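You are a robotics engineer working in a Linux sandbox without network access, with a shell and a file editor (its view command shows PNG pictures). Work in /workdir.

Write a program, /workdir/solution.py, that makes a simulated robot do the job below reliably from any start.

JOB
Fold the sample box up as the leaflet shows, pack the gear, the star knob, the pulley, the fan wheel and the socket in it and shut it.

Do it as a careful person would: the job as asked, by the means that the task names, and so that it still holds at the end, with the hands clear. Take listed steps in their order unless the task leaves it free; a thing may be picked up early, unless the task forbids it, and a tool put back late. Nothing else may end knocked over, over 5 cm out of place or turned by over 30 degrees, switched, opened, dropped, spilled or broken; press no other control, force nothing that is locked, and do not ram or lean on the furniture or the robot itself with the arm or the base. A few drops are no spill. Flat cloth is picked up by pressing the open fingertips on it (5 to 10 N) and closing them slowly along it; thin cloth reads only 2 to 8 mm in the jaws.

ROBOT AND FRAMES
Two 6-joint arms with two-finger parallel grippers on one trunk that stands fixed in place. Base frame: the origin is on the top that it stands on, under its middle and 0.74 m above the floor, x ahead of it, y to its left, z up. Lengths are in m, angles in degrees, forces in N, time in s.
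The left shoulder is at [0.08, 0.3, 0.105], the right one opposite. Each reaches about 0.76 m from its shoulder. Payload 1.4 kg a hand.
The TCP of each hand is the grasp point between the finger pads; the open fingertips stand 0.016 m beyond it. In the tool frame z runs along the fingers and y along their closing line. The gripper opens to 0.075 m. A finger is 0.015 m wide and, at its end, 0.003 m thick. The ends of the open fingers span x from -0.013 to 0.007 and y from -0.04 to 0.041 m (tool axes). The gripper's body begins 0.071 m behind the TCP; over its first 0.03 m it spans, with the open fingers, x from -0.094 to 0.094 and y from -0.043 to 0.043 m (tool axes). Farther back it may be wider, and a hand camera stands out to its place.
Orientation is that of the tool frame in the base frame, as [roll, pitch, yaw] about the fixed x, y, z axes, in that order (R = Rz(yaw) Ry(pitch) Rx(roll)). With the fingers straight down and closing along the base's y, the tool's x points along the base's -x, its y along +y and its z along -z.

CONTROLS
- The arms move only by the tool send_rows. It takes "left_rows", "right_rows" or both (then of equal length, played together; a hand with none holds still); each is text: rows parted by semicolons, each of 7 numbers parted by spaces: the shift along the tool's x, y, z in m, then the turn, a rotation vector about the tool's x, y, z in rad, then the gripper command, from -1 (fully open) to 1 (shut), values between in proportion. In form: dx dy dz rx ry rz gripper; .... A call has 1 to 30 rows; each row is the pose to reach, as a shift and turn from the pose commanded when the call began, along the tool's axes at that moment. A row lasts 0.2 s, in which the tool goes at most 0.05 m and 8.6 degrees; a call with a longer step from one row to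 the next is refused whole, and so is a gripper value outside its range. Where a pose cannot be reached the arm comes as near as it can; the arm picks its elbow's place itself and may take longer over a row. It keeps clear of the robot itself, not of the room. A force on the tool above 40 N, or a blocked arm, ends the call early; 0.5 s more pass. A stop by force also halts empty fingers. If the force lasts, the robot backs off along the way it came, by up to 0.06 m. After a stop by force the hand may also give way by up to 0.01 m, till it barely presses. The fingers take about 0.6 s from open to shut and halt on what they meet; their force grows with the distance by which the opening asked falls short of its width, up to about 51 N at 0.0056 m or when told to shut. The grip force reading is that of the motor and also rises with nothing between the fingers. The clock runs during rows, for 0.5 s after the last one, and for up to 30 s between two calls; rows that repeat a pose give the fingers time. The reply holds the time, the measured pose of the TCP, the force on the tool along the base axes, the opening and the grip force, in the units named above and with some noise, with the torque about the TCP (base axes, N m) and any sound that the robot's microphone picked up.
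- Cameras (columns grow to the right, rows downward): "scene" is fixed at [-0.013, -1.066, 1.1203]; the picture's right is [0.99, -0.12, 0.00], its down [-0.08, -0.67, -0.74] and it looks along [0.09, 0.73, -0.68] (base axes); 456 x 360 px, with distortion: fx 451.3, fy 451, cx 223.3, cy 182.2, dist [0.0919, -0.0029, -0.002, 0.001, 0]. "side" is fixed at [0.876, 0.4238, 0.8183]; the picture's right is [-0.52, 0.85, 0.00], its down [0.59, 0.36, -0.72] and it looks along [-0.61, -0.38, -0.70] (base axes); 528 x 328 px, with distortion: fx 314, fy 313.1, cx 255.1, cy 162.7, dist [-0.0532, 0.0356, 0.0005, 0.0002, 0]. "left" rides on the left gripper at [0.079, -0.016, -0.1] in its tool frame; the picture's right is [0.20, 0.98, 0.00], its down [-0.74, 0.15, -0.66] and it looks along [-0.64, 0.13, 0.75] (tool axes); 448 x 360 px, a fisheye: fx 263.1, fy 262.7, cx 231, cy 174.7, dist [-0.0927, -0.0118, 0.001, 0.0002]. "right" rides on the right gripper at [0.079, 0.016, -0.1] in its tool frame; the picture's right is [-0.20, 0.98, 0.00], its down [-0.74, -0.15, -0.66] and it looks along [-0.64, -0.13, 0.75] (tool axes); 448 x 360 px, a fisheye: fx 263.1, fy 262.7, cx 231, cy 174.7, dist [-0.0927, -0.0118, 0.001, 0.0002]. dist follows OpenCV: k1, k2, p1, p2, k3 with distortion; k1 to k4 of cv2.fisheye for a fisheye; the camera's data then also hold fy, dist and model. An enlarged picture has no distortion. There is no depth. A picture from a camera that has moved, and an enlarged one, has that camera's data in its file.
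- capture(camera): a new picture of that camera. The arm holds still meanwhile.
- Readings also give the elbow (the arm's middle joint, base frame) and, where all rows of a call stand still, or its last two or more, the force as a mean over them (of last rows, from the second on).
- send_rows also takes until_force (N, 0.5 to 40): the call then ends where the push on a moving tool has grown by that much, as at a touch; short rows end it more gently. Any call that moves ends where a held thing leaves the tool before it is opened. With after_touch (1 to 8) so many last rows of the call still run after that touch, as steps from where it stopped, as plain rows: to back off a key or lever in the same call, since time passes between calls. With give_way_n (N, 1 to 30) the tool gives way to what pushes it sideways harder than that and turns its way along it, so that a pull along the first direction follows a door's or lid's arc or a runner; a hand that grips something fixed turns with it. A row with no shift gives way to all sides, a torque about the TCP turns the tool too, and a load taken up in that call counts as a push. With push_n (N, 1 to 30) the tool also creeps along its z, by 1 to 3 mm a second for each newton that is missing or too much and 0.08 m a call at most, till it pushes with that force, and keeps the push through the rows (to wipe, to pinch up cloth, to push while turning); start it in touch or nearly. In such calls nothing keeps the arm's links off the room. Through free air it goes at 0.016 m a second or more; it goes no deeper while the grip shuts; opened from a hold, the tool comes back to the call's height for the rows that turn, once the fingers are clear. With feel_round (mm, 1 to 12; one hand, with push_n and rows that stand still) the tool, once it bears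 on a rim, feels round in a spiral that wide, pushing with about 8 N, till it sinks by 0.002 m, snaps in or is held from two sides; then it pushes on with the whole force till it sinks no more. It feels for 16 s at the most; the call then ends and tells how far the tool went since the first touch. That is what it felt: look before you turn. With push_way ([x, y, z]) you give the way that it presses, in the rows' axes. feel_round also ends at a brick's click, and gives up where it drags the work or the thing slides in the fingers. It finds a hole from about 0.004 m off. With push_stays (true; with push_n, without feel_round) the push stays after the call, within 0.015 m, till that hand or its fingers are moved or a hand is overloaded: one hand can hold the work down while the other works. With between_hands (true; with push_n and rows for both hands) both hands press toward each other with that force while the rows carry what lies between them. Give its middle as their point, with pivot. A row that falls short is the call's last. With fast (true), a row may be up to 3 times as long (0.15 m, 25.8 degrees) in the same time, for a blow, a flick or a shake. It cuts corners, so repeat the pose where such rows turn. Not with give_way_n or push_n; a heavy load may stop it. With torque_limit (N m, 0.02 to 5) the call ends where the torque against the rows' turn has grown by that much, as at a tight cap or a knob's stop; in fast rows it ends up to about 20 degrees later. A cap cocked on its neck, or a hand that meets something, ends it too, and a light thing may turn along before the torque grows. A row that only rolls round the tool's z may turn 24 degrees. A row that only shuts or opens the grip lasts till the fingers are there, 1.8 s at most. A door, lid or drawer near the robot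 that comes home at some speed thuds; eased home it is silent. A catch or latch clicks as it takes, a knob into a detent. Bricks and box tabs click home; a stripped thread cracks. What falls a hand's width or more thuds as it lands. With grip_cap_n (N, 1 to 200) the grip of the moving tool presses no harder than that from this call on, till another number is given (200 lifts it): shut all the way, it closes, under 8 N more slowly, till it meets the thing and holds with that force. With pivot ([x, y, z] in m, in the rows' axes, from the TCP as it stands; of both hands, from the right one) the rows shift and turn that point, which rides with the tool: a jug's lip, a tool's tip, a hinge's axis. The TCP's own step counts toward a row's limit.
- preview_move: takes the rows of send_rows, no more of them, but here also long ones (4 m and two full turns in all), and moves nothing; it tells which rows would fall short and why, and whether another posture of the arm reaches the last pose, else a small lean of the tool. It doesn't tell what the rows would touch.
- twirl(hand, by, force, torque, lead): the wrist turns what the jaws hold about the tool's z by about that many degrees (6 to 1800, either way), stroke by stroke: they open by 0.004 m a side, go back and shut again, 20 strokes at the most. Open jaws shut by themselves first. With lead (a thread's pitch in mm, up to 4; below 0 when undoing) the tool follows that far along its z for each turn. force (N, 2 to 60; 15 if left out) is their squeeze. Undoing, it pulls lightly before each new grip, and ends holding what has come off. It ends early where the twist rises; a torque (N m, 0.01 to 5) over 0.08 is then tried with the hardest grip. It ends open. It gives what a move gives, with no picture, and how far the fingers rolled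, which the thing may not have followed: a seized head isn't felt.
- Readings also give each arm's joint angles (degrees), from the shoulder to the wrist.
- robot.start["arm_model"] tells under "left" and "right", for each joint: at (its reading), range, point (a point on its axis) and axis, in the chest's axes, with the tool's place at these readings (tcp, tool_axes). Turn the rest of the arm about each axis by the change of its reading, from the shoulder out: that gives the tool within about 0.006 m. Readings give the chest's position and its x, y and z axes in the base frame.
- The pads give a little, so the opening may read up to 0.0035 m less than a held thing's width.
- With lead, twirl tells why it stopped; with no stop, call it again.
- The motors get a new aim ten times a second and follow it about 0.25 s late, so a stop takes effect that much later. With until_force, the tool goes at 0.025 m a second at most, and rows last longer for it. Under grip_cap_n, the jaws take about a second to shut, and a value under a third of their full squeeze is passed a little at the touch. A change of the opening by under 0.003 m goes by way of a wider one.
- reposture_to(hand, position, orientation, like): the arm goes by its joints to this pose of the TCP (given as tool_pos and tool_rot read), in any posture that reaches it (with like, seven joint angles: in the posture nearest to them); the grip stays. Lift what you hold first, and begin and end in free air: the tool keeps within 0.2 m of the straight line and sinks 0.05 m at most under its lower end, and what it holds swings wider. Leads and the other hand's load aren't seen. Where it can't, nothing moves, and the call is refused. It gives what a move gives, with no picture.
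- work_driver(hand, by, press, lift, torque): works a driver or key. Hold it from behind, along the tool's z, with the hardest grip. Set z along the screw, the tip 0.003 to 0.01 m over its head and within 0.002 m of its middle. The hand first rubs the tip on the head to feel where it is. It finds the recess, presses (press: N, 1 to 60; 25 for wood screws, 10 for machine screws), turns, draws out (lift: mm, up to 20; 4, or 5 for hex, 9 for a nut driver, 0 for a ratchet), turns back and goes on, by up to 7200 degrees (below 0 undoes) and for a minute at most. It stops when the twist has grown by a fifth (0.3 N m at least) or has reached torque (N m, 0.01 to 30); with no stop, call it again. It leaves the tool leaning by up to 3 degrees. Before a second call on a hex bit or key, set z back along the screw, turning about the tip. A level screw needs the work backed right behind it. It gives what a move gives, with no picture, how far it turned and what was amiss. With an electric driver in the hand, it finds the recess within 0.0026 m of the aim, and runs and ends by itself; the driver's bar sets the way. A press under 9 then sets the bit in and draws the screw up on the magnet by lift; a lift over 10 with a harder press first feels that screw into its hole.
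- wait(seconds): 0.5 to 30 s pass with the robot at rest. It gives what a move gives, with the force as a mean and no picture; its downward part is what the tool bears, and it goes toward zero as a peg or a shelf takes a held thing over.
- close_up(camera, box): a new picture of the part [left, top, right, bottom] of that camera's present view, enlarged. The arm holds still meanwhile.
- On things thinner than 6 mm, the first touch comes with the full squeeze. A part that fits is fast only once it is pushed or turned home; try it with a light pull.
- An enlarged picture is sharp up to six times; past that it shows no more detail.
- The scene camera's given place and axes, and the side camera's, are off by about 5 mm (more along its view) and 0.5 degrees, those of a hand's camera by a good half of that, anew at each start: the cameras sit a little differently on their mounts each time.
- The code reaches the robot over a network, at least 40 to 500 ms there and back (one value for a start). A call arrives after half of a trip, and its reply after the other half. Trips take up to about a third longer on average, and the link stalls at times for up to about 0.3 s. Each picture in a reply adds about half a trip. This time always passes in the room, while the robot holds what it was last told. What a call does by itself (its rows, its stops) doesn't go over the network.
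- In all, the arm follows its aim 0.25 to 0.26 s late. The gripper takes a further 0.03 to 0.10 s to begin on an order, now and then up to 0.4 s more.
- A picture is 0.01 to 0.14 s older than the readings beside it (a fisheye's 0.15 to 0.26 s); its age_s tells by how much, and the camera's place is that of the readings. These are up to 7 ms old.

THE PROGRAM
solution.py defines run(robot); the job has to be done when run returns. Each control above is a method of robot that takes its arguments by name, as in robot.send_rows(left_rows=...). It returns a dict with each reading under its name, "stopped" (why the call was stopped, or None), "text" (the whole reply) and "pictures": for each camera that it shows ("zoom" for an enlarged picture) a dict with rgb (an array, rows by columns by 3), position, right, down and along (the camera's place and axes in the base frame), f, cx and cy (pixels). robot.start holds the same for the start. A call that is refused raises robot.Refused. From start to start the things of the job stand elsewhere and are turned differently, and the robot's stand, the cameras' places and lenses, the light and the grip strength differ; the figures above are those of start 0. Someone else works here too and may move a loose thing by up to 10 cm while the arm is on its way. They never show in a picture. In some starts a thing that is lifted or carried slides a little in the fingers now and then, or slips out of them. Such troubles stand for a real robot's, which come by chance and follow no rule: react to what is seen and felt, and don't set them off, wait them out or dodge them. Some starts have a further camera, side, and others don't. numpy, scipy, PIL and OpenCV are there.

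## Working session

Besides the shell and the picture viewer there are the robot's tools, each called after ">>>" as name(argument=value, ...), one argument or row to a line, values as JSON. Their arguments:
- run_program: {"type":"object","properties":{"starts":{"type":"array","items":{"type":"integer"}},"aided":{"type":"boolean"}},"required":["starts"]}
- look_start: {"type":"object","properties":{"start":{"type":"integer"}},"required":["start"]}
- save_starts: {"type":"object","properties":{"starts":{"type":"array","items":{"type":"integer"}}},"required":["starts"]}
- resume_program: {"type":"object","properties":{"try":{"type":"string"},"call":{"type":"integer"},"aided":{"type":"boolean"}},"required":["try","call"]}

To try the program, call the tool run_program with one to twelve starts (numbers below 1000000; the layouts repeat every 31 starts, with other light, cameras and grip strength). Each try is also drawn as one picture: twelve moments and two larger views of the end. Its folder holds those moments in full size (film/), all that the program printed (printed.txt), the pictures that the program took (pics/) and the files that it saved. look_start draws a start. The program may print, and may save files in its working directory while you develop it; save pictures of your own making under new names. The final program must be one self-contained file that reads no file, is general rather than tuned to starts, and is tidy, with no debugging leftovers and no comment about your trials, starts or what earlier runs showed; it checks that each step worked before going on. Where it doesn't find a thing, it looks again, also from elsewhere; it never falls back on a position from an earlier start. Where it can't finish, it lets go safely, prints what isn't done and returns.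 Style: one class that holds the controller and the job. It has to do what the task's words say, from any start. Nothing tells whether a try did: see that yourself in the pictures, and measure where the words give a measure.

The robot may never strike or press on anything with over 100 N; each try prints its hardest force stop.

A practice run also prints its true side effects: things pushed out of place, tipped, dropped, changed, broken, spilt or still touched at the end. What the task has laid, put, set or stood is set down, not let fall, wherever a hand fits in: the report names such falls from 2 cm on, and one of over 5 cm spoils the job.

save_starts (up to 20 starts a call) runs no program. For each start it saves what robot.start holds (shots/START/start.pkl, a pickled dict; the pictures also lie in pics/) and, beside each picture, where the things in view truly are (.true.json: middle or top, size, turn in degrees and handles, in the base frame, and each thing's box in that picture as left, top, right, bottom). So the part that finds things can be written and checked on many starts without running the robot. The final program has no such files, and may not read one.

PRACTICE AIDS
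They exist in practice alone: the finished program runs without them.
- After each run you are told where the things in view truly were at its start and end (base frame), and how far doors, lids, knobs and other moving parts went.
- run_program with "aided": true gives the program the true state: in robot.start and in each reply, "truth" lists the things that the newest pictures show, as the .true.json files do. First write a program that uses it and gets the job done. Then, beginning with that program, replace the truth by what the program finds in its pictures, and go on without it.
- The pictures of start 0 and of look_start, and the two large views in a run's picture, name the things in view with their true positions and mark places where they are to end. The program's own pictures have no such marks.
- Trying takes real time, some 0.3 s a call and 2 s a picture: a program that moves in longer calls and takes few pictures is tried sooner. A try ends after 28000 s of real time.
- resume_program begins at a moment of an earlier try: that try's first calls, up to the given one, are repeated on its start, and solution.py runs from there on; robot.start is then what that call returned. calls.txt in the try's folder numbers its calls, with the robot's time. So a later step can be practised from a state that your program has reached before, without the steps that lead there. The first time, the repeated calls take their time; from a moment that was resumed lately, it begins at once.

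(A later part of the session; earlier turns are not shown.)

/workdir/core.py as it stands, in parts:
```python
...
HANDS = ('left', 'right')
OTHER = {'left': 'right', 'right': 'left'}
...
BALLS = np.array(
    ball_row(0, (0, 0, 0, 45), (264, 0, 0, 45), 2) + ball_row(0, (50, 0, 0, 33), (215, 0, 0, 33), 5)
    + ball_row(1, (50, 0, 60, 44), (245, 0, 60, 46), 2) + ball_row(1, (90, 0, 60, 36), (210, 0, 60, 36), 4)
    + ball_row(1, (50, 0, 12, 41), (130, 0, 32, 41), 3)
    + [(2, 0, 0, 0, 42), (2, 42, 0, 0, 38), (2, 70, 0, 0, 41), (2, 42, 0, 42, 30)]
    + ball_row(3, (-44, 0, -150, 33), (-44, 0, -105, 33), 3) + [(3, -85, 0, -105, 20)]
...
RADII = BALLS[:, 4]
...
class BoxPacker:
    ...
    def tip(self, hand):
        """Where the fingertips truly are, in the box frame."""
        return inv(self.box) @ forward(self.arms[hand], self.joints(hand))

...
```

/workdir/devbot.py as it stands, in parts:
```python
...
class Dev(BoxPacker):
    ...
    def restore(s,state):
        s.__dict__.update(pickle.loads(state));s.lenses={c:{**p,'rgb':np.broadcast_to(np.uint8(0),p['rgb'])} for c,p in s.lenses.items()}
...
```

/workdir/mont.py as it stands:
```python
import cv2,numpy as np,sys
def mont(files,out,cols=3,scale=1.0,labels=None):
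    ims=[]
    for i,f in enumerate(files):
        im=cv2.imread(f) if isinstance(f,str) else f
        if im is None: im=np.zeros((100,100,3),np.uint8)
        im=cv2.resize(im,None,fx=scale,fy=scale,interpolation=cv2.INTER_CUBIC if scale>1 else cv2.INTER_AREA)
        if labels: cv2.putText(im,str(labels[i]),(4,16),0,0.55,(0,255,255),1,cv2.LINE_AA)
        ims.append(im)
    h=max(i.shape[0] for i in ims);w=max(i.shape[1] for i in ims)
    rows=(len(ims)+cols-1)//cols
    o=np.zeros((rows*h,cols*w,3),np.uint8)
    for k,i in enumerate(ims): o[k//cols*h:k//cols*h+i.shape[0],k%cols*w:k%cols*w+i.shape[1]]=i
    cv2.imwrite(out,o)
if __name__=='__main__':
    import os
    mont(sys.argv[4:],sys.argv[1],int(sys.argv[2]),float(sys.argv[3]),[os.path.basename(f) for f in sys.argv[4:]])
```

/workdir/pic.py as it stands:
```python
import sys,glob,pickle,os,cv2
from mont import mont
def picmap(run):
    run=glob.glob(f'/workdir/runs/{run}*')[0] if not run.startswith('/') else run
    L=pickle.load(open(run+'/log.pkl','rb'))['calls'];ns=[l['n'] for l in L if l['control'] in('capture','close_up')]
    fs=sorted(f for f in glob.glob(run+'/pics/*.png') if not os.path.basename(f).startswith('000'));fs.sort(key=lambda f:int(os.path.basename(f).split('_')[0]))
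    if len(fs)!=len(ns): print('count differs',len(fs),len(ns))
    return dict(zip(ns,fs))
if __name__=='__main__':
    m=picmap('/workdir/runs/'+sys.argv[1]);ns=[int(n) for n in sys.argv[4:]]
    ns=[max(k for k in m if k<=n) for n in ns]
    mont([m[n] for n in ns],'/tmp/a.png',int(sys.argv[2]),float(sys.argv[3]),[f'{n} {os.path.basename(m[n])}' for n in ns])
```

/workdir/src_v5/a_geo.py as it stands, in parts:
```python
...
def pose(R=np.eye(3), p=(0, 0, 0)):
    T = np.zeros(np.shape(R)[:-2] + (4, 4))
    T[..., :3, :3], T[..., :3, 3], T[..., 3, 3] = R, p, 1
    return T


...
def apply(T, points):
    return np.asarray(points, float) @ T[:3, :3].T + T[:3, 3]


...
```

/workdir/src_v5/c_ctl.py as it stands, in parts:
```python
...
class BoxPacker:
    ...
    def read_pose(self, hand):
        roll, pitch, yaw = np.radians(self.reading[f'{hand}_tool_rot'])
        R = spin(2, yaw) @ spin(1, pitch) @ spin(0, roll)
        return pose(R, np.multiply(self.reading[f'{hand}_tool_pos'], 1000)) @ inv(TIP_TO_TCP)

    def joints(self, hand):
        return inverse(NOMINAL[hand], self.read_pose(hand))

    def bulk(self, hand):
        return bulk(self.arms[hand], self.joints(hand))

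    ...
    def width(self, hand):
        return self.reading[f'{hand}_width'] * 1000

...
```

View /tmp/a.png

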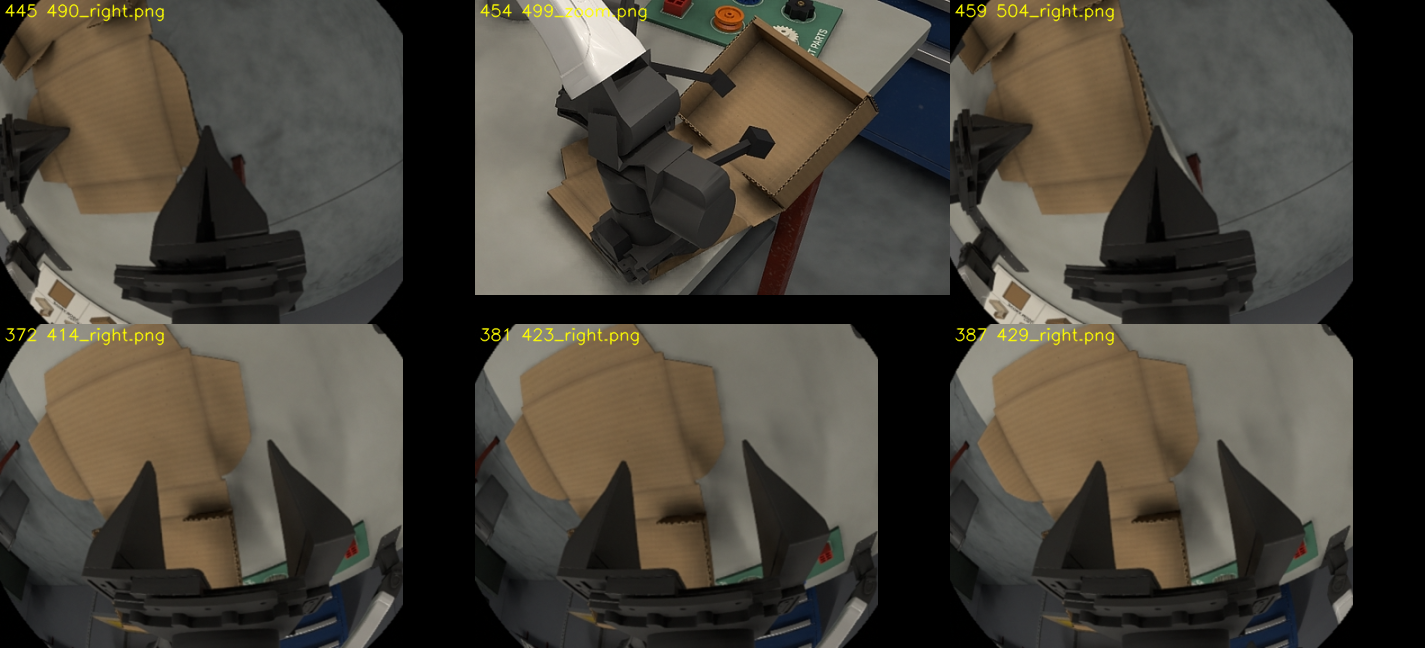

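```bash
cd /workdir; cat > t49.py <<'E'
from devbot import *
run,hand=sys.argv[1:3];a,b=map(int,sys.argv[3:5])
L=pickle.load(open(f'runs/{run}/log.pkl','rb'))['calls']
s=Dev.__new__(Dev)
for l in L:
    if a<=l['n']<=b and l['control'] in('send_rows','wait'):
        s.restore(l['state']);r=l['r'];T=s.tip(hand);w=s.width(hand)
        print(l['n'],'q',np.degrees(s.joints(hand)),'tips',apply(T,(0,w/2,0)),apply(T,(0,-w/2,0)),'w %.1f'%w,'F',np.array(r[hand+'_ft_force'])@s.box[:3,:3],'M',np.round(r[hand+'_moment'],2).tolist(),'aimF',s.aim[hand].force,(r.get('stopped') or '')[:20])
E
python3 t49.py 056_start16 left 374 378; python3 t49.py 056_start16 left 389 398;python3 t49.py 056_start16 left 433 444; echo; python3 t49.py 056_start30 right 373 377; python3 t49.py 056_start30 right 401 412; echo;  python3 t49.py 056_start13 left 51 62
```

```text
374 q [70 23 99 59 94 22] tips [-48 203 11.5] [-123 204 7.0] w 75.0 F [-0.4 -0.4 1.7] M [0.0, 0.03, -0.03] aimF [0.0 0.0 0.0] 
375 q [70 24 100 57 94 23] tips [-49 204 5.9] [-123 205 1.4] w 75.0 F [0.9 1.2 0.6] M [0.05, 0.04, -0.03] aimF [0.0 0.0 -20] 
376 q [70 24 100 57 93 22] tips [-49 204 2.1] [-123 205 -2.1] w 74.6 F [3.0 -1.5 23] M [-0.65, 0.47, 0.05] aimF [0.0 0.0 -20] 
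377 q [70 24 100 56 92 22] tips [-54 205 2.3] [-120 205 0.0] w 66.2 F [0.4 0.1 3.1] M [0.06, -0.06, -0.04] aimF [0.0 0.0 0.0] stopped in row 3 (le
378 q [70 20 89 71 93 22] tips [-51 206 70] [-126 206 66] w 75.1 F [0.4 -0.9 -0.9] M [-0.05, 0.0, -0.01] aimF [0.0 0.0 0.0] 
389 q [70 23 100 58 94 22] tips [-49 206 10.8] [-124 206 6.0] w 75.2 F [0.1 -0.1 1.9] M [0.02, 0.05, -0.03] aimF [0.0 0.0 0.0] 
390 q [70 23 100 57 94 22] tips [-48 204 5.2] [-123 204 0.3] w 75.2 F [0.8 2.7 0.6] M [0.03, 0.01, -0.03] aimF [0.0 0.0 -20] 
391 q [70 24 100 57 93 22] tips [-49 205 1.8] [-124 206 -2.5] w 74.5 F [3.0 -0.5 26] M [-0.84, 0.51, 0.07] aimF [0.0 0.0 -20] 
392 q [70 24 101 56 93 22] tips [-56 205 0.3] [-120 205 -2.5] w 64.1 F [-1.4 -1.0 24] M [-0.14, 0.08, 0.02] aimF [0.0 0.0 -20] 
393 q [61 18.2 108 50 77 14.2] tips [-55 207 -0.3] [-114 206 14.9] w 61.2 F [-4.6 -0.7 24] M [0.43, -0.55, -0.2] aimF [0.0 0.0 0.0] 
394 q [62 18.0 106 51 78 14.8] tips [-49 204 5.4] [-122 204 22] w 75.0 F [0.9 2.2 -0.7] M [-0.01, 0.06, 0.05] aimF [0.0 0.0 0.0] 
395 q [70 24 100 57 94 22] tips [-49 204 4.9] [-124 204 0.1] w 75.0 F [3.7 4.4 0.2] M [-0.09, 0.04, -0.06] aimF [0.0 0.0 -20] 
396 q [70 24 100 57 93 22] tips [-50 205 1.5] [-124 205 -2.5] w 74.4 F [3.4 -0.7 25] M [-0.82, 0.59, 0.05] aimF [0.0 0.0 -20] 
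397 q [70 23 101 56 93 22] tips [-57 204 2.6] [-122 204 0.2] w 65.0 F [-2.0 -1.0 5.5] M [0.16, -0.1, 0.01] aimF [0.0 0.0 0.0] stopped in row 4 (le
398 q [70 20 90 70 93 22] tips [-53 204 69] [-128 204 66] w 74.9 F [-1.1 -2.3 0.6] M [-0.06, 0.0, 0.0] aimF [0.0 0.0 0.0] 
433 q [72 19.1 106 57 94 25] tips [-49 231 8.4] [-124 231 3.6] w 75.3 F [0.8 0.0 1.3] M [-0.02, 0.04, -0.01] aimF [0.0 0.0 0.0] 
434 q [72 19.5 106 56 94 25] tips [-49 230 4.5] [-124 230 -0.3] w 75.2 F [0.8 0.2 7.1] M [-0.19, 0.06, 0.02] aimF [0.0 0.0 -20] 
435 q [72 19.8 106 55 94 24] tips [-49 232 1.7] [-123 232 -2.9] w 74.3 F [4.3 -1.3 26] M [-0.77, 0.59, 0.1] aimF [0.0 0.0 -20] 
436 q [72 19.6 107 55 93 24] tips [-56 232 -0.4] [-120 232 -3.1] w 63.7 F [-0.8 0.1 24] M [0.07, -0.05, -0.03] aimF [0.0 0.0 -20] 
437 q [63 13.6 114 48 78 15.8] tips [-55 232 -0.3] [-112 231 13.5] w 58.6 F [-3.7 -1.7 23] M [0.44, -0.41, -0.18] aimF [0.0 0.0 0.0] 
438 q [64 13.5 112 50 79 16.4] tips [-49 230 4.7] [-122 230 21] w 75.1 F [1.8 1.6 -0.5] M [-0.04, 0.02, -0.01] aimF [0.0 0.0 0.0] 
439 q [72 19.2 106 55 94 24] tips [-49 230 4.1] [-124 231 -0.3] w 75.0 F [2.3 3.2 4.8] M [-0.2, 0.19, -0.03] aimF [0.0 0.0 -20] 
440 q [72 19.5 107 55 93 24] tips [-49 231 0.9] [-123 232 -3.0] w 74.2 F [5.2 -1.6 26] M [-0.87, 0.66, 0.12] aimF [0.0 0.0 -20] 
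441 q [72 19.2 107 54 93 24] tips [-54 232 -0.2] [-122 232 -3.1] w 67.3 F [-1.4 -3.4 26] M [0.02, 0.04, -0.07] aimF [0.0 0.0 -28] 
442 q [54 12.1 119 44 63 7.7] tips [-53 232 -0.4] [-100 232 25] w 53.3 F [-0.8 -2.0 26] M [0.21, -0.3, -0.08] aimF [0.0 0.0 0.0] 
443 q [55 11.5 117 46 63 8.8] tips [-49 229 4.4] [-116 229 40] w 75.0 F [-0.6 -0.6 -1.7] M [-0.07, 0.07, -0.02] aimF [0.0 0.0 0.0] 
444 q [71 13.9 97 68 91 23] tips [-49 229 72] [-124 230 71] w 75.0 F [1.1 1.7 -0.5] M [-0.04, 0.03, -0.02] aimF [0.0 0.0 0.0] 

373 q [35 10.2 117 51 94 -41] tips [122 204 7.1] [47 203 11.4] w 75.1 F [-0.2 0.0 0.6] M [0.03, -0.01, 0.03] aimF [0.0 0.0 0.0] 
374 q [35 10.7 118 50 94 -40] tips [123 203 1.4] [48 203 5.7] w 75.1 F [-1.2 0.7 0.6] M [0.02, 0.03, 0.02] aimF [0.0 0.0 -20] 
375 q [35 10.6 119 50 94 -40] tips [126 205 -1.7] [51 205 2.2] w 74.6 F [-3.0 -3.0 24] M [0.37, 0.86, -0.1] aimF [0.0 0.0 -20] 
376 q [35 10.7 118 50 93 -41] tips [121 205 0.5] [55 205 3.0] w 65.5 F [0.2 1.4 2.7] M [-0.07, 0.0, -0.04] aimF [0.0 0.0 0.0] stopped in row 4 (ri
377 q [35 6.2 107 66 93 -41] tips [128 206 68] [53 206 70] w 74.9 F [-0.5 -0.7 0.3] M [-0.04, -0.02, 0.0] aimF [0.0 0.0 0.0] 
401 q [35 10.2 118 51 94 -41] tips [121 204 3.5] [47 204 7.6] w 74.3 F [1.0 0.7 1.3] M [0.02, 0.04, -0.02] aimF [0.0 0.0 0.0] 
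402 q [35 10.5 118 50 94 -41] tips [122 204 0.6] [48 204 4.7] w 74.2 F [-0.4 -0.8 4.9] M [0.2, 0.22, -0.02] aimF [0.0 0.0 -20] 
403 q [36 10.5 119 50 94 -40] tips [124 206 -2.3] [50 206 1.5] w 73.7 F [-3.2 -4.0 27] M [0.52, 0.9, -0.12] aimF [0.0 0.0 -20] 
404 q [35 10.9 119 51 94 -40] tips [122 207 -2.0] [58 207 -0.1] w 64.2 F [1.6 -4.0 27] M [0.22, 0.12, -0.02] aimF [0.0 0.0 -20] 
405 q [28 21 104 66 82 -49] tips [116 206 17.1] [56 206 1.5] w 61.5 F [4.1 -4.1 25] M [0.04, -0.76, 0.24] aimF [0.0 0.0 0.0] 
406 q [28 20 105 66 83 -48] tips [124 205 22] [51 205 4.7] w 75.0 F [0.6 1.2 -0.5] M [0.0, 0.08, -0.02] aimF [0.0 0.0 0.0] 
407 q [35 10.3 119 50 95 -40] tips [123 205 0.4] [49 205 4.6] w 74.9 F [-2.7 -2.3 9.0] M [0.21, 0.43, -0.04] aimF [0.0 0.0 -20] 
408 q [36 10.7 119 50 94 -40] tips [127 206 -3.3] [52 206 -0.2] w 74.7 F [-3.4 -2.1 29] M [0.48, 1.01, -0.12] aimF [0.0 0.0 -20] 
409 q [35 11.0 119 50 93 -40] tips [122 206 -2.3] [58 207 -0.6] w 63.7 F [4.1 -2.2 25] M [0.1, -0.24, 0.06] aimF [0.0 0.0 -28] 
410 q [24 29 95 76 77 -54] tips [107 206 24] [56 207 1.2] w 55.8 F [1.7 -3.7 30] M [0.23, -0.55, 0.25] aimF [0.0 0.0 0.0] 
411 q [25 27 96 76 77 -53] tips [122 205 35] [53 206 5.4] w 74.7 F [-2.8 -1.3 0.9] M [0.04, 0.07, -0.02] aimF [0.0 0.0 0.0] 
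412 q [34 7.9 105 68 92 -42] tips [123 203 71] [48 203 70] w 74.8 F [-1.7 -1.0 0.4] M [0.01, 0.0, -0.02] aimF [0.0 0.0 0.0] 

51 q [35 18.8 105 56 87 -11.3] tips [137 0.2 8.4] [62 0.3 12.5] w 75.0 F [0.2 -0.7 0.9] M [0.06, 0.02, 0.02] aimF [0.0 0.0 0.0] 
52 q [35 19.2 106 55 87 -11.3] tips [137 0.3 2.5] [62 0.3 6.6] w 75.0 F [0.8 -2.2 0.8] M [0.02, -0.02, 0.05] aimF [0.0 0.0 -20] 
53 q [35 19.8 107 54 87 -11.2] tips [137 1.1 -2.2] [62 1.2 1.6] w 74.9 F [-3.4 0.5 18.1] M [0.43, -0.65, -0.04] aimF [0.0 0.0 -20] 
54 q [35 19.4 107 53 87 -11.2] tips [132 0.6 -2.2] [68 0.8 0.6] w 64.5 F [2.8 -2.6 22] M [-0.03, 0.18, -0.01] aimF [0.0 0.0 -20] 
55 q [45 17.7 108 53 104 -2.0] tips [127 0.4 16.3] [66 0.8 1.0] w 62.9 F [3.8 -2.5 20] M [-0.39, 0.48, 0.11] aimF [0.0 0.0 0.0] 
56 q [44 17.0 107 54 103 -2.5] tips [136 -0.3 24] [63 -0.4 6.3] w 74.6 F [-1.2 -0.8 -0.4] M [0.01, -0.04, 0.0] aimF [0.0 0.0 0.0] 
57 q [35 19.2 106 54 86 -11.2] tips [137 0.2 1.8] [63 -0.2 6.1] w 74.6 F [0.2 -2.1 -0.7] M [0.09, -0.01, 0.05] aimF [0.0 0.0 -20] 
58 q [35 19.8 107 54 87 -11.2] tips [137 0.6 -2.2] [63 0.3 1.8] w 74.2 F [-2.3 0.2 20] M [0.39, -0.6, -0.07] aimF [0.0 0.0 -20] 
59 q [35 19.6 107 54 87 -11.1] tips [132 0.1 -2.2] [67 0.3 0.6] w 65.2 F [2.2 -1.9 18.3] M [-0.02, 0.13, 0.0] aimF [0.0 0.0 -28] 
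60 q [53 19.9 108 55 119 7.6] tips [117 -0.3 29] [69 0.1 1.0] w 55.7 F [2.9 -3.5 23] M [-0.21, 0.41, 0.0] aimF [0.0 0.0 0.0] 
61 q [52 18.6 107 56 118 6.4] tips [129 -0.3 42] [64 -0.3 6.4] w 74.6 F [0.4 0.2 -1.2] M [0.04, -0.04, -0.02] aimF [0.0 0.0 0.0] 
62 q [37 15.0 95 69 90 -9.5] tips [137 -0.4 73] [63 -0.6 73] w 74.6 F [-0.1 2.5 0.1] M [0.0, -0.02, 0.02] aimF [0.0 0.0 0.0] 
```

```bash
cd /workdir; cat > t50.py <<'E'
from devbot import *
L=pickle.load(open(f'runs/056_start23/log.pkl','rb'))['calls']
s=Dev.__new__(Dev);s.restore(L[-1]['state'])
for h in HANDS: print(h,np.degrees(s.joints(h)),s.read_pose(h)[:3,3],s.aim[h].pose[:3,3])
a,b=s.bulk('right')[1],s.bulk('left')[1];D=cdist(a,b)-RADII[:,None]-RADII;i,j=np.unravel_index(D.argmin(),D.shape);print(D.min(),BALLS[i],BALLS[j],a[i],b[j]);print(s.board)
for h in HANDS:
    o=s.bulk(OTHER[h])[1];print(h,(np.linalg.norm(o-s.read_pose(h)[:3,3],axis=1)-RADII).min())
E
python3 t50.py; grep -l "would meet" runs/05*/dev.txt; cat src/b_see.py
```

```text
left [-11.7 -8.7 106 63 91 -12.6] [330 369 140] [327 372 137]
right [73 51 31 58 90 86] [196 308 166] [196 303 153]
5.166737410575429 [3.0 82 0.0 -120 22] [0.0 132 0.0 0.0 33] [94 254 254] [60 300 236]
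[[129 550]
 [135 294]
 [301 298]
 [294 554]]
left 153.04456200078977
right 58.98423391436155
runs/051_start0/dev.txt
runs/051_start12/dev.txt
runs/051_start18/dev.txt
runs/054_start0/dev.txt
runs/054_start102/dev.txt
runs/054_start118/dev.txt
runs/054_start3/dev.txt
runs/054_start94/dev.txt
runs/056_start23/dev.txt


# ---------------------------------------------------------------- seeing

View = namedtuple('View', 'picture pose colour card shade range')
Part = namedtuple('Part', 'place yaw')
Edges = namedtuple('Edges', 'points across owner outer')

NAMES = list(PANELS)
PLAN_CORNER = np.array([-140, -180])


def blank_plan():
    """The flat blank, a pixel a millimetre, with each panel's number."""
    plan = np.full((490, 280), 255, np.uint8)
    for number, p in enumerate(PANELS.values()):
        cv2.fillPoly(plan, [np.int32(np.round(p.outline[:, :2] - PLAN_CORNER))], number)
    return plan


def blank_rims():
    """Points along the panels' edges in the flat blank: rows of place, outward direction and panel number."""
    rows = []
    for number, p in enumerate(PANELS.values()):
        for a, b in zip(p.outline, np.roll(p.outline, -1, 0)):
            count = int(np.linalg.norm(b - a) / 6)
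            rows += [(*(a + (b - a) * (k + 0.5) / count), *cross(unit(b - a), Z), number) for k in range(count)]
    return np.array(rows)


PLAN, RIMS = blank_plan(), blank_rims()
SWINGS = np.array([[other in family(name) and not (name == 'floor' and other in family('back wall')) for name in NAMES]
                   for other in NAMES])


def camera_pose(picture):
    axes = np.array([picture[axis] for axis in ('right', 'down', 'along')], float).T
    return pose(from_rotvec(to_rotvec(axes)), np.multiply(picture['position'], 1000))


def grey_of(rgb):
    """The logarithmic colour cast of a picture that is mostly grey."""
    logs = np.log(cv2.GaussianBlur(np.float32(rgb), (0, 0), 1) + 4).reshape(-1, 3)
    cast = logs - logs.mean(1, keepdims=True)
    return np.median(cast[(logs[:, 1] > np.median(logs[:, 1])) & (np.abs(cast[:, 0] - cast[:, 2]) < 0.4)], 0)


def ramp(values, low, high):
    return np.clip((values - low) / (high - low), 0, 1)


def make_view(picture, camera, grey, robot_balls):
    """A picture with its colours, its card-coloured parts and, for each pixel, how far one can see past the robot."""
    colour = np.log(cv2.GaussianBlur(np.float32(picture['rgb']), (0, 0), 0.8) + 4) - np.float32(grey)
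    warmth, redness = colour[..., 0] - colour[..., 2], colour[..., 0] - colour[..., 1]
    card = ramp(warmth, 0.13, 0.40) * ramp(redness - 0.6 * warmth, 0.12, 0.02) * ramp(redness, -0.05, 0.03)
    view = View(picture, camera, colour, card, colour[..., :2].mean(-1), np.zeros_like(card))
    view.range[4:-4, 4:-4] = np.inf
    rows, columns = np.indices(card.shape)
    view.range[np.hypot(columns - picture['cx'], rows - picture['cy']) > 0.9 * picture['f']] = 0
    distance = np.linalg.norm(robot_balls[:, :3] - camera[:3, 3], axis=1)
    for (u, v), far, radius in zip(pixels(view, robot_balls[:, :3]), distance, robot_balls[:, 3]):
        size = 1.08 * picture['f'] * radius / far
        if far > radius + 30:
            part = np.s_[max(0, int(v - size)):max(0, int(v + size) + 1), max(0, int(u - size)):max(0, int(u + size) + 1)]
            covered = np.hypot(columns[part] - u, rows[part] - v) < size
            view.range[part][covered] = np.minimum(view.range[part][covered], far - radius / 2)
    return view


def pixels(view, points):
    """Where points of the base frame show in a view."""
    lens = view.picture
    x, y, z = np.moveaxis(apply(inv(view.pose), points), -1, 0)
    k = lens.get('dist', np.zeros(5))
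    if lens.get('model') == 'fisheye':
        radius = np.hypot(x, y) + 1e-9
        angle = np.arctan2(radius, z)
        scale = angle * np.polyval([*k[::-1], 1], np.minimum(angle, 1.1) ** 2) / radius
        x, y = x * scale, y * scale
    else:
        x, y = x / np.maximum(z, 1), y / np.maximum(z, 1)
        square = np.minimum(x * x + y * y, 1.2)
        scale = np.polyval([k[4], k[1], k[0], 1], square) + 2 * (k[2] * y + k[3] * x)
        x, y = x * scale + k[3] * square, y * scale + k[2] * square
    return np.stack([lens['cx'] + lens['f'] * x, lens['cy'] + lens.get('fy', lens['f']) * y], -1)


def lookup(image, uv):
    """The image's values at pixel positions; NaN outside it."""
    return map_coordinates(image, [uv[..., 1], uv[..., 0]], order=1, cval=np.nan)


def in_sight(view, points):
    """Which points lie in the picture and are not hidden by the robot."""
    uv = pixels(view, points)
    return np.linalg.norm(points - view.pose[:3, 3], axis=-1) < map_coordinates(view.range, [uv[..., 1], uv[..., 0]], order=0)


def ground_grid(middle, radius, spacing, height=0.0):
    """A square of points on a level plane; the first index runs along x."""
    span = np.arange(-radius, radius, spacing)
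    return np.stack(np.meshgrid(middle[0] + span, middle[1] + span, [height], indexing='ij'), -1)[:, :, 0]


def seen(view, image, points):
    """An image's values at points of the base frame; NaN where they are out of sight."""
    return np.where(in_sight(view, points), lookup(image, pixels(view, points)), np.nan)


def card_depth(poses, eye, points):
    """How far behind each point its line of sight first meets the card; infinite if it doesn't."""
    eyes = np.einsum('kji,kj->ki', poses[:, :3, :3], eye - poses[:, :3, 3])[:, None]
    rays = unit(points - eye) @ poses[:, :3, :3]
    length = (CARD / 2 - eyes[..., 2]) / (rays[..., 2] + 1e-9)
    spots = eyes[..., :2] + length[..., None] * rays[..., :2] - PLAN_CORNER
    column, row = np.moveaxis(np.clip(spots + 0.5, 0, np.array(PLAN.shape[::-1]) - 1).astype(int), -1, 0)
    hit = (PLAN[row, column] == np.arange(len(poses))[:, None]) & (length > 0)
    return np.where(hit, length, np.inf).min(0) - np.linalg.norm(points - eye, axis=1)


def placed(box, folds):
    """All panels' poses in the base frame."""
    return box @ np.array(list(panel_poses(folds).values()))


def visible_edges(view, poses, names=NAMES):
    """The card's edges that a view should show: outer ones against the background, the others against card behind."""
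    rims = RIMS[np.isin(RIMS[:, 6], [NAMES.index(name) for name in names])]
    owner, eye = rims[:, 6].astype(int), view.pose[:3, 3]
    R = poses[owner, :3, :3]
    points, outward = (R @ rims[:, :3, None])[..., 0] + poses[owner, :3, 3], (R @ rims[:, 3:6, None])[..., 0]
    across = np.cross(unit(points - eye), np.cross(R[..., 2], outward))
    endwise = np.linalg.norm(across, axis=1) < 0.3
    across = unit(across) * np.where((across * outward).sum(1) < 0, -1, 1)[:, None]
    points = points + across * CARD / 2 * np.abs((across * R[..., 2]).sum(1, keepdims=True))
    behind = card_depth(poses, eye, points + 4 * across)
    keep = ~endwise & (behind > 9) & (card_depth(poses, eye, points - 2 * across) > -7) & in_sight(view, points)
    return Edges(points[keep], across[keep], owner[keep], np.isinf(behind[keep]))


def find_edges(view, edges, reach):
    """How far from where it is expected each edge shows, within reach, and how clearly (0 to 1)."""
    uv = pixels(view, edges.points)
    step = pixels(view, edges.points + edges.across) - uv
    spacing = max(0.5, 0.5 / np.median(np.linalg.norm(step, axis=1))) if len(uv) else 1
    offsets = np.arange(-int(reach / spacing) - 5, int(reach / spacing) + 6) * spacing
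    line = uv[:, None] + offsets[:, None] * step[:, None]
    card, shade = lookup(view.card, line), lookup(view.shade, line)
    inner = np.abs(shade[:, :-6] - shade[:, 6:]) / 0.5 * np.minimum(card[:, :-6], card[:, 6:])
    contrast = np.nan_to_num(np.where(edges.outer[:, None], card[:, :-6] - card[:, 6:], inner))
    contrast = (contrast[:, :-2] + 2 * contrast[:, 1:-1] + contrast[:, 2:]) / 4
    offsets = offsets[4:-4]
    peak = 1 + (np.minimum(contrast, 0.8 + contrast / 5) * (1 - 0.3 * np.abs(offsets) / offsets[-1]))[:, 1:-1].argmax(1)
    before, at, after = (contrast[np.arange(len(peak)), peak + k] for k in (-1, 0, 1))
    between = np.clip((after - before) / 2 / np.maximum(2 * at - before - after, 1e-3), -1, 1)
    return offsets[peak] + between * spacing, ramp(at, 0.15, 0.55)


def robust_step(jacobian, misses, weights, prior, pull, scale):
    """A least-squares step that heeds outliers little, and its information matrix."""
    step = np.zeros(len(prior))
    for _ in range(4):
        trust = weights / (1 + ((misses - jacobian @ step) / scale) ** 2) ** 2
        information = jacobian.T @ (jacobian * trust[:, None])
        step = np.linalg.solve(information + np.diag(prior ** -2.0), jacobian.T @ (trust * misses) + pull / prior ** 2)
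    return step, information


def blank_edges(view, blank):
    return visible_edges(view, placed(blank, FLAT))


def finger_edges(view, hand):
    """The outline of the open fingers, as the hand's own camera sees it."""
    points, across = [], []
    for side, (k, count) in product((1, -1), ((0, 8), (1, 3), (3, 8))):
        a, b = apply(hand, (FINGER_OUTLINE[k:k + 2] + OPEN / 2 * Y) * (1, side, 1))
        points.append(np.linspace(a, b, count + 2)[1:-1])
        across.append(side * unit(np.cross(b - a, points[-1] - view.pose[:3, 3])))
    return Edges(np.vstack(points), np.vstack(across), None, np.ones(len(np.vstack(points)), bool))


def fit_outline(view, edges_of, thing, reaches):
    """The pose in space at which a thing's outline fits a view, how sure that is, and how many of its points fit."""
    for reach in reaches:
        edges = edges_of(view, thing)
        misses, clear = find_edges(view, edges, reach)
        points, across = apply(inv(thing), edges.points), edges.across @ thing[:3, :3]
        step, information = robust_step(np.c_[across, np.cross(points, across)], misses, clear * edges.outer,
                                        np.repeat([30, 0.15], 3) / reach, np.zeros(6), max(0.8, reach / 3))
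        thing = thing @ nudge(step)
    return thing, information, (clear * edges.outer * (np.abs(misses) < 1.5)).sum()


def fit_box(views, box, folds, slack, reaches=(9, 6, 4, 3)):
    """The box's pose and folds that fit the views, each fold within about its slack, and the share of outline that fits."""
    folds, moved_by = dict(folds), np.zeros(3 + len(NAMES))
    prior = np.array([15, 15, 6] + [slack[name] for name in NAMES])
    for reach in reaches:
        poses = placed(box, folds)
        found = [(edges := visible_edges(view, poses)) + find_edges(view, edges, reach) for view in views]
        points, across, owner, outer, misses, clear = (np.concatenate(column) for column in zip(*found))
        hinges = np.array([apply(T, p.hinge) for T, p in zip(poses, PANELS.values())])
        axes = np.array([T[:3, :3] @ cross(p.out, Z) for T, p in zip(poses, PANELS.values())])
        swings = (np.cross(points[:, None] - hinges, across[:, None]) * axes).sum(-1) * SWINGS[owner]
        turns = np.radians(np.c_[np.cross(points - box[:3, 3], across)[:, 2], swings])
        step, _ = robust_step(np.c_[across[:, :2], turns], misses, clear * np.where(outer, 0.5, 0.15), prior, -moved_by,
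                              max(1.2, reach / 2.5))
        moved_by += step
        box = flat_pose(*(box[:2, 3] + step[:2]), bearing(box[:, 0]) + step[2])
        folds = {name: angle + change for (name, angle), change in zip(folds.items(), step[3:])}
        folds['back wall'] += step[3]
    return box, folds, (clear * (np.abs(misses) < 2.2))[outer].sum() / (outer.sum() + 10)


def evidence(views, box, folds, names):
    """How well the views bear out these panels' places: above 0 speaks for them."""
    poses, total = placed(box, folds), 0
    dots = np.vstack([apply(poses[NAMES.index(name)], DOTS[name][::2]) for name in names])
    for view in views:
        edges = visible_edges(view, poses, names)
        total += ((find_edges(view, edges, 1.5)[1] - 0.35) * np.where(edges.outer, 1, 0.6)).sum()
        total -= np.nansum(1 - seen(view, view.card, dots)) / 2
    return total


def likely_poses(views, folds, middle, radius, yaws):
    """Poses around a middle at which the box would cover the most card in the views, best first."""
    poses = panel_poses(folds)
    dots = np.vstack([apply(poses[name], DOTS[name][::6]) for name in PANELS])
    grid, count, scores = ground_grid(middle, radius + 400, 4), int(radius / 2), 0
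    for view in views:
        ground = np.nan_to_num(seen(view, view.card, grid) - 0.5)
        eye, sums = view.pose[:3, 3], []
        for yaw in yaws:
            points = apply(flat_pose(*middle[:2], yaw), dots)
            shadows = eye + (points - eye) * eye[2] / (eye[2] - points[:, 2:])
            cells = np.clip((shadows[:, :2] - middle[:2] + 402) / 4, 0, len(grid) - count).astype(int)
            sums.append(sum(ground[i:i + count, j:j + count] for i, j in cells))
        scores = scores + np.array(sums)
    peaks = np.argwhere(scores == maximum_filter(scores, (3, 7, 7)))
    return [flat_pose(middle[0] - radius + 4 * i, middle[1] - radius + 4 * j, yaws[k])
            for k, i, j in sorted(peaks, key=lambda peak: -scores[tuple(peak)])[:4]]


def find_blank(views):
    """The pose of the flat blank, from the view that shows it best."""
    fits = [fit_box([view], guess, FLAT, dict.fromkeys(PANELS, 0.1), (22, 16, 11, 7, 5, 3))
            for view, first in product(views, (0, 180))
            for guess in likely_poses([view], FLAT, (270, 0), 280, np.arange(first, first + 180, 4))[:3]]
    return max(fits, key=lambda fit: fit[2])[0]


def find_table_edge(views, box):
    """The outward direction of the table's edge in front of the box, and its distance from the robot."""
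    bearings, distances = bearing(-box[:, 1]) + np.arange(-50, 51), np.arange(80, 400, 2.0)
    grid = ground_grid(box[:3, 3], 450, 2)
    shades = [np.where(np.abs(seen(view, view.colour[..., 0] - view.colour[..., 2], grid)) < 0.22,
                       seen(view, view.shade, grid), np.nan) for view in views]
    scores = np.zeros((len(bearings), len(distances)))
    for row, angle in zip(scores, bearings):
        lines = distances[:, None, None] * heading(angle) + np.arange(-350, 350, 5)[:, None] * heading(angle + 90)
        i, j = np.moveaxis(np.clip(lines[..., :2] / 2 + 225.5, 0, 449).astype(int), -1, 0)
        for shade in shades:
            cut = shade[i, j]
            row[2:-2] += np.clip(np.nan_to_num(cut[:-4] - cut[4:]), -0.1, 0.25).sum(1)
    i, j = np.unravel_index(gaussian_filter(scores, (0.5, 1)).argmax(), scores.shape)
    return heading(bearings[i]), distances[j] + heading(bearings[i]) @ box[:3, 3]


def find_board(views):
    """The corners of the green board, or None."""
    grid = ground_grid((330, 100), 600, 3, BOARD_HEIGHT)
    greens = [seen(view, np.float32(view.colour[..., 1] - view.colour[..., ::2].max(-1) > 0.06)
                   * (view.colour[..., 1] - view.colour[..., 0] > 0.22), grid) for view in views]
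    green = cv2.morphologyEx(np.uint8(mean_of(greens) > 0.5), cv2.MORPH_OPEN, np.ones((3, 3)))
    count, labels, stats, _ = cv2.connectedComponentsWithStats(cv2.dilate(green, np.ones((9, 9))))
    if count < 2 or stats[1:, 4].max() < 1500:
        return None
    points = grid[(labels == 1 + stats[1:, 4].argmax()) & (green > 0)]
    return cv2.boxPoints(cv2.minAreaRect(np.float32(points[:, :2])))


def mean_of(images):
    """The mean of the images where they have values; 0 where none has."""
    return np.nansum(images, 0) / np.maximum(1, np.isfinite(images).sum(0))


def likeness(view, name):
    """An image that is higher by about 1 on a part than around it."""
    red, green, blue = np.moveaxis(view.colour, -1, 0)
    tint = np.ptp(view.colour, axis=-1)
    if name == 'gear':
        return 1.4 * view.shade - tint
    if name == 'star knob':
        return -0.7 * view.shade - 1.5 * tint
    if name == 'pulley':
        return ramp(red - green, 0.33, 0.45) * ramp(green - blue, 0.2, 0.3)
    if name == 'socket':
        return ramp(red - green, 0.4, 0.75) * ramp(green - blue, 0.35, 0.2)
    return ramp(blue - green, 0.15, 0.35)


def find_part(views, name, middle, radius, spacing):
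    """The likeliest place of a part near a middle (at its height), the bearing of its length, and how clearly it shows."""
    grid = ground_grid(middle, radius + 40, spacing, middle[2] + PART_HEIGHT * (0.7 if name == 'star knob' else 0.9))
    images, scores = [seen(view, likeness(view, name), grid) for view in views], []

    def patch_mean(image, size):
        disc = cv2.getStructuringElement(cv2.MORPH_ELLIPSE, (2 * round(size / spacing) + 1,) * 2).astype(np.float32)
        total, count = (cv2.filter2D(np.float32(part), -1, disc, borderType=cv2.BORDER_CONSTANT)
                        for part in (np.nan_to_num(image), np.isfinite(image)))
        return np.where(count > 0.8 * disc.sum(), total / np.maximum(count, 1), np.nan)

    for image in images:
        ring = [np.roll(patch_mean(image, 5), np.int32(np.round(30 / spacing * heading(a)[:2])), (0, 1)) for a in range(0, 360, 45)]
        ring = np.sort(np.nan_to_num(ring, nan=-np.inf), 0)
        scores.append(np.where(np.isfinite(ring[2]), patch_mean(image, 19) - ring[-2], np.nan))
    score = mean_of(scores) * (np.hypot(*np.moveaxis(grid - middle, -1, 0)[:2]) < radius)
    top = grid[np.unravel_index(score.argmax(), score.shape)]
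    near = np.linalg.norm(grid - top, axis=-1) < 29
    image = mean_of(images)[near]
    weights = ramp(image, *np.percentile(image, (25, 75)) + (0, 1e-6)) > 0.5
    points = grid[near][weights | ~weights.any()][:, :2]
    return Part(np.r_[points.mean(0), middle[2]], bearing(np.linalg.eigh(np.cov(points.T))[1][:, 1])), score.max()
```

View /workdir/runs/056_start23/film.png

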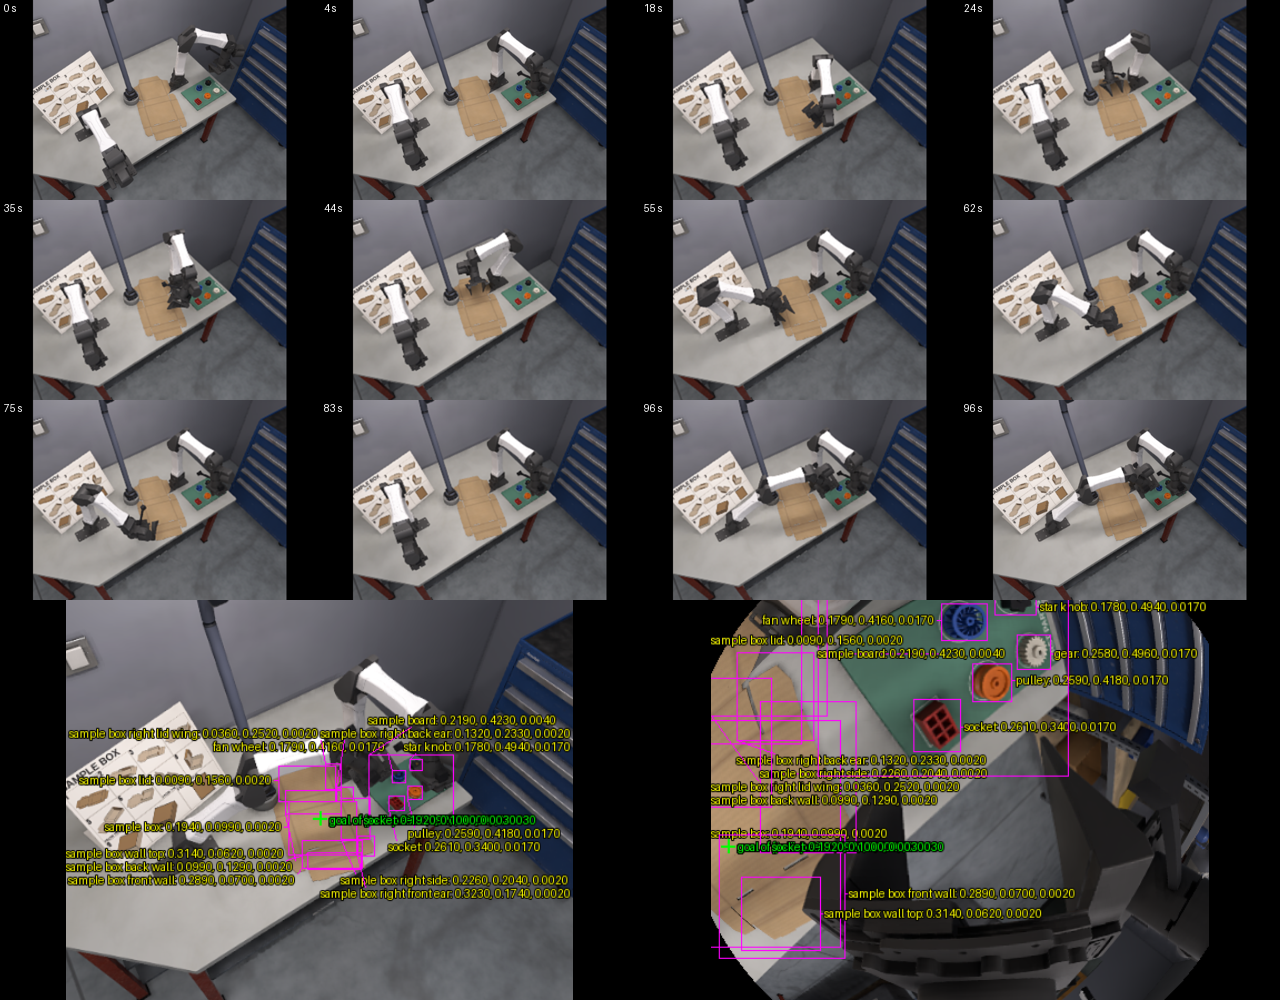

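```bash
cd /workdir; for d in runs/055_* runs/056_*; do grep -A6 -E "plan (rfe) .*\|" $d/dev.txt | grep -E "plan rfe|over" | paste - - | sed -E 's/\|.*\]\t/ /; s/ w [0-9.]+//' | cut -c1-150 | head -2 | sed "s/^/$(basename $d | cut -c3,10-)/"; done; python3 pic.py 056_start13 3 0.9 86 87 88 227 228 229
```

```text
50  plan rfe m0.38: l (180, 0.5, 28, -15)  170 over l at [61 -54 18.3] lag [-5.2 -0.2 2.1] F [0.0 -7.1 0.3] rfe=146 rs=82
5100  plan rfe m0.85: l (180, 0.5, 28, -15)  159 over l at [61 -51 20] lag [-4.0 -2.0 1.2] F [0.3 -4.1 1.0] rfe=145 rs=85
5108  plan rfe m-0.30: l (180, 0, 18, -15)  168 over l at [69 -92 25] lag [-25 26 -1.8] F [7.0 -10.4 -1.0] moved [-0.4 9.8] 2 T=2 bw=2 fw=-11 rfe=36 rs=10
5108  plan rfe m0.49: l (210, 0.5, 28, -15)  199 over l at [63 -67 23] lag [-6.1 14.1 -3.2] F [1.0 -6.9 1.8] moved [-0.3 2.9] 1 rfe=128 rs=92
511  plan rfe m0.52: l (210, 0.5, 28, -15)  170 over l at [62 -66 22] lag [-4.7 13.3 -1.4] F [-0.5 3.0 -1.1] rfe=129 rs=90
5118  plan rfe m0.60: l (180, 0.5, 18, -15)  153 over l at [60 -53 18.4] lag [-3.8 -0.5 2.5] F [0.4 -2.9 0.8] rfe=144
5120  plan rfe m0.52: l (180, 0.5, 18, -15)  155 over l at [61 -54 19.0] lag [-4.5 -0.3 1.2] F [0.2 -3.8 1.0] rfe=144
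514  plan rfe m0.85: l (180, 0.5, 28, -15)  154 over l at [60 -53 19.9] lag [-4.0 -1.0 1.4] F [0.4 -4.4 0.4] rfe=145
518  plan rfe m0.56: l (180, 0.5, 28, -15)  167 over l at [61 -54 19.1] lag [-5.6 -0.1 0.8] F [-0.2 -4.8 2.0] rfe=145
53  plan rfe m0.60: l (180, 0.5, 18, -15)  151 over l at [60 -52 19.2] lag [-4.6 -2.1 1.1] F [-0.4 -4.9 1.7] moved [-1.3 2.4] 0 rfe=144
54  plan rfe m0.13: l (180, 0.5, 28, -15)  154 over l at [65 -75 22] lag [-10.7 20 -2.9] F [1.0 -8.9 2.5] moved [-1.9 4.2] 1 rfe=116 rs=92
54  plan rfe m0.82: l (240, 1, 28, -15)  165 over l at [58 -52 17.3] lag [-4.5 -3.4 1.9] F [-0.5 -4.7 1.2] moved [-3.0 1.1] -0 rfe=147 rs=83
59  plan rfe m0.39: l (180, 0.5, 28, -15)  155 over l at [61 -55 20.0] lag [-5.3 0.7 0.4] F [-0.0 -4.8 0.7] rfe=143
594  plan rfe m0.59: l (180, 0.5, 18, -15)  151 over l at [61 -55 19.4] lag [-6.2 1.0 0.3] F [0.7 -3.5 1.1] rfe=145
60  plan rfe m0.46: l (150, 0, 28, -15)  190 over l at [59 -69 22] lag [-6.0 12.4 -2.3] F [0.8 -7.9 2.6] moved [0.8 5.1] -0 rfe=119 rs=92
610  plan rfe m0.45: l (150, 0, 28, -15)  172 over l at [73 -89 26] lag [-19.1 33 -4.8] F [5.2 -11.2 -0.3] moved [2.8 6.0] 4 T=2 bw=1 fw=-8 rfe=58 rs=96
610  plan rfe m0.85: l (180, 1, 28, -15)  184 over l at [61 -50 19.0] lag [-3.5 -2.9 1.8] F [0.1 -3.2 0.4] rfe=147 rs=77
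6108  plan rfe m0.57: l (180, 0.5, 28, -15)  156 over l at [61 -52 19.1] lag [-4.7 -2.3 1.6] F [0.3 2.4 -1.5] rfe=146 rs=80
6118  plan rfe m0.53: l (180, 0.5, 18, -15)  153 over l at [61 -51 19.6] lag [-3.0 -1.8 2.3] F [-1.4 2.0 -2.0] moved [-1.6 2.1] 0 rfe=144
613  plan rfe m0.69: l (180, 0.5, 28, -15)  251 over l at [58 -48 17.1] lag [-3.9 -6.5 2.4] F [0.1 -3.7 0.2] moved [-39 21] -8 rfe=1
613  plan rfe m0.69: l (180, 0.5, 28, -15)  301 over l at [58 -49 17.5] lag [-4.3 -5.6 1.9] F [-0.8 -7.6 0.0] moved [-40 17.5] -9 
616  plan rfe m-0.44: l (180, 0, 18, -15)  150 over l at [69 -94 28] lag [-24 28 -5.0] F [6.1 -10.1 -0.9] moved [1.4 5.1] 2 T=2 bw=2 fw=-12 rfe=45 rs=103
616  plan rfe m-0.08: l (180, 0, 28, -15)  161 over l at [64 -94 28] lag [-20 28 -5.4] F [4.8 -10.0 -0.1] fw=-4 rfe=62 rs=94
617  plan rfe m0.51: l (210, 0.5, 28, -15)  154 over l at [62 -66 22] lag [-4.5 13.4 -1.9] F [-0.2 -6.9 2.0] moved [-1.7 2.8] 1 rfe=129 rs=92
619  plan rfe m0.76: l (180, 0.5, 28, -15)  155 over l at [60 -52 20] lag [-3.8 -1.6 0.6] F [-0.6 -3.8 0.4] rfe=143
630  plan rfe m0.85: l (120, 0.5, 28, -15)  151 over l at [58 -53 18.7] lag [-3.1 -0.7 0.7] F [-3.0 -3.8 0.2] rfe=141 rs=82
66  plan rfe m0.38: l (180, 0.5, 28, -15)  150 over l at [59 -54 18.6] lag [-4.7 -0.9 0.6] F [-1.0 3.6 -1.0] rfe=143
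68  plan rfe m0.67: l (180, 0.5, 28, -15)  152 over l at [61 -53 19.9] lag [-4.0 -0.5 1.4] F [-1.0 -3.1 -0.3] rfe=144
```

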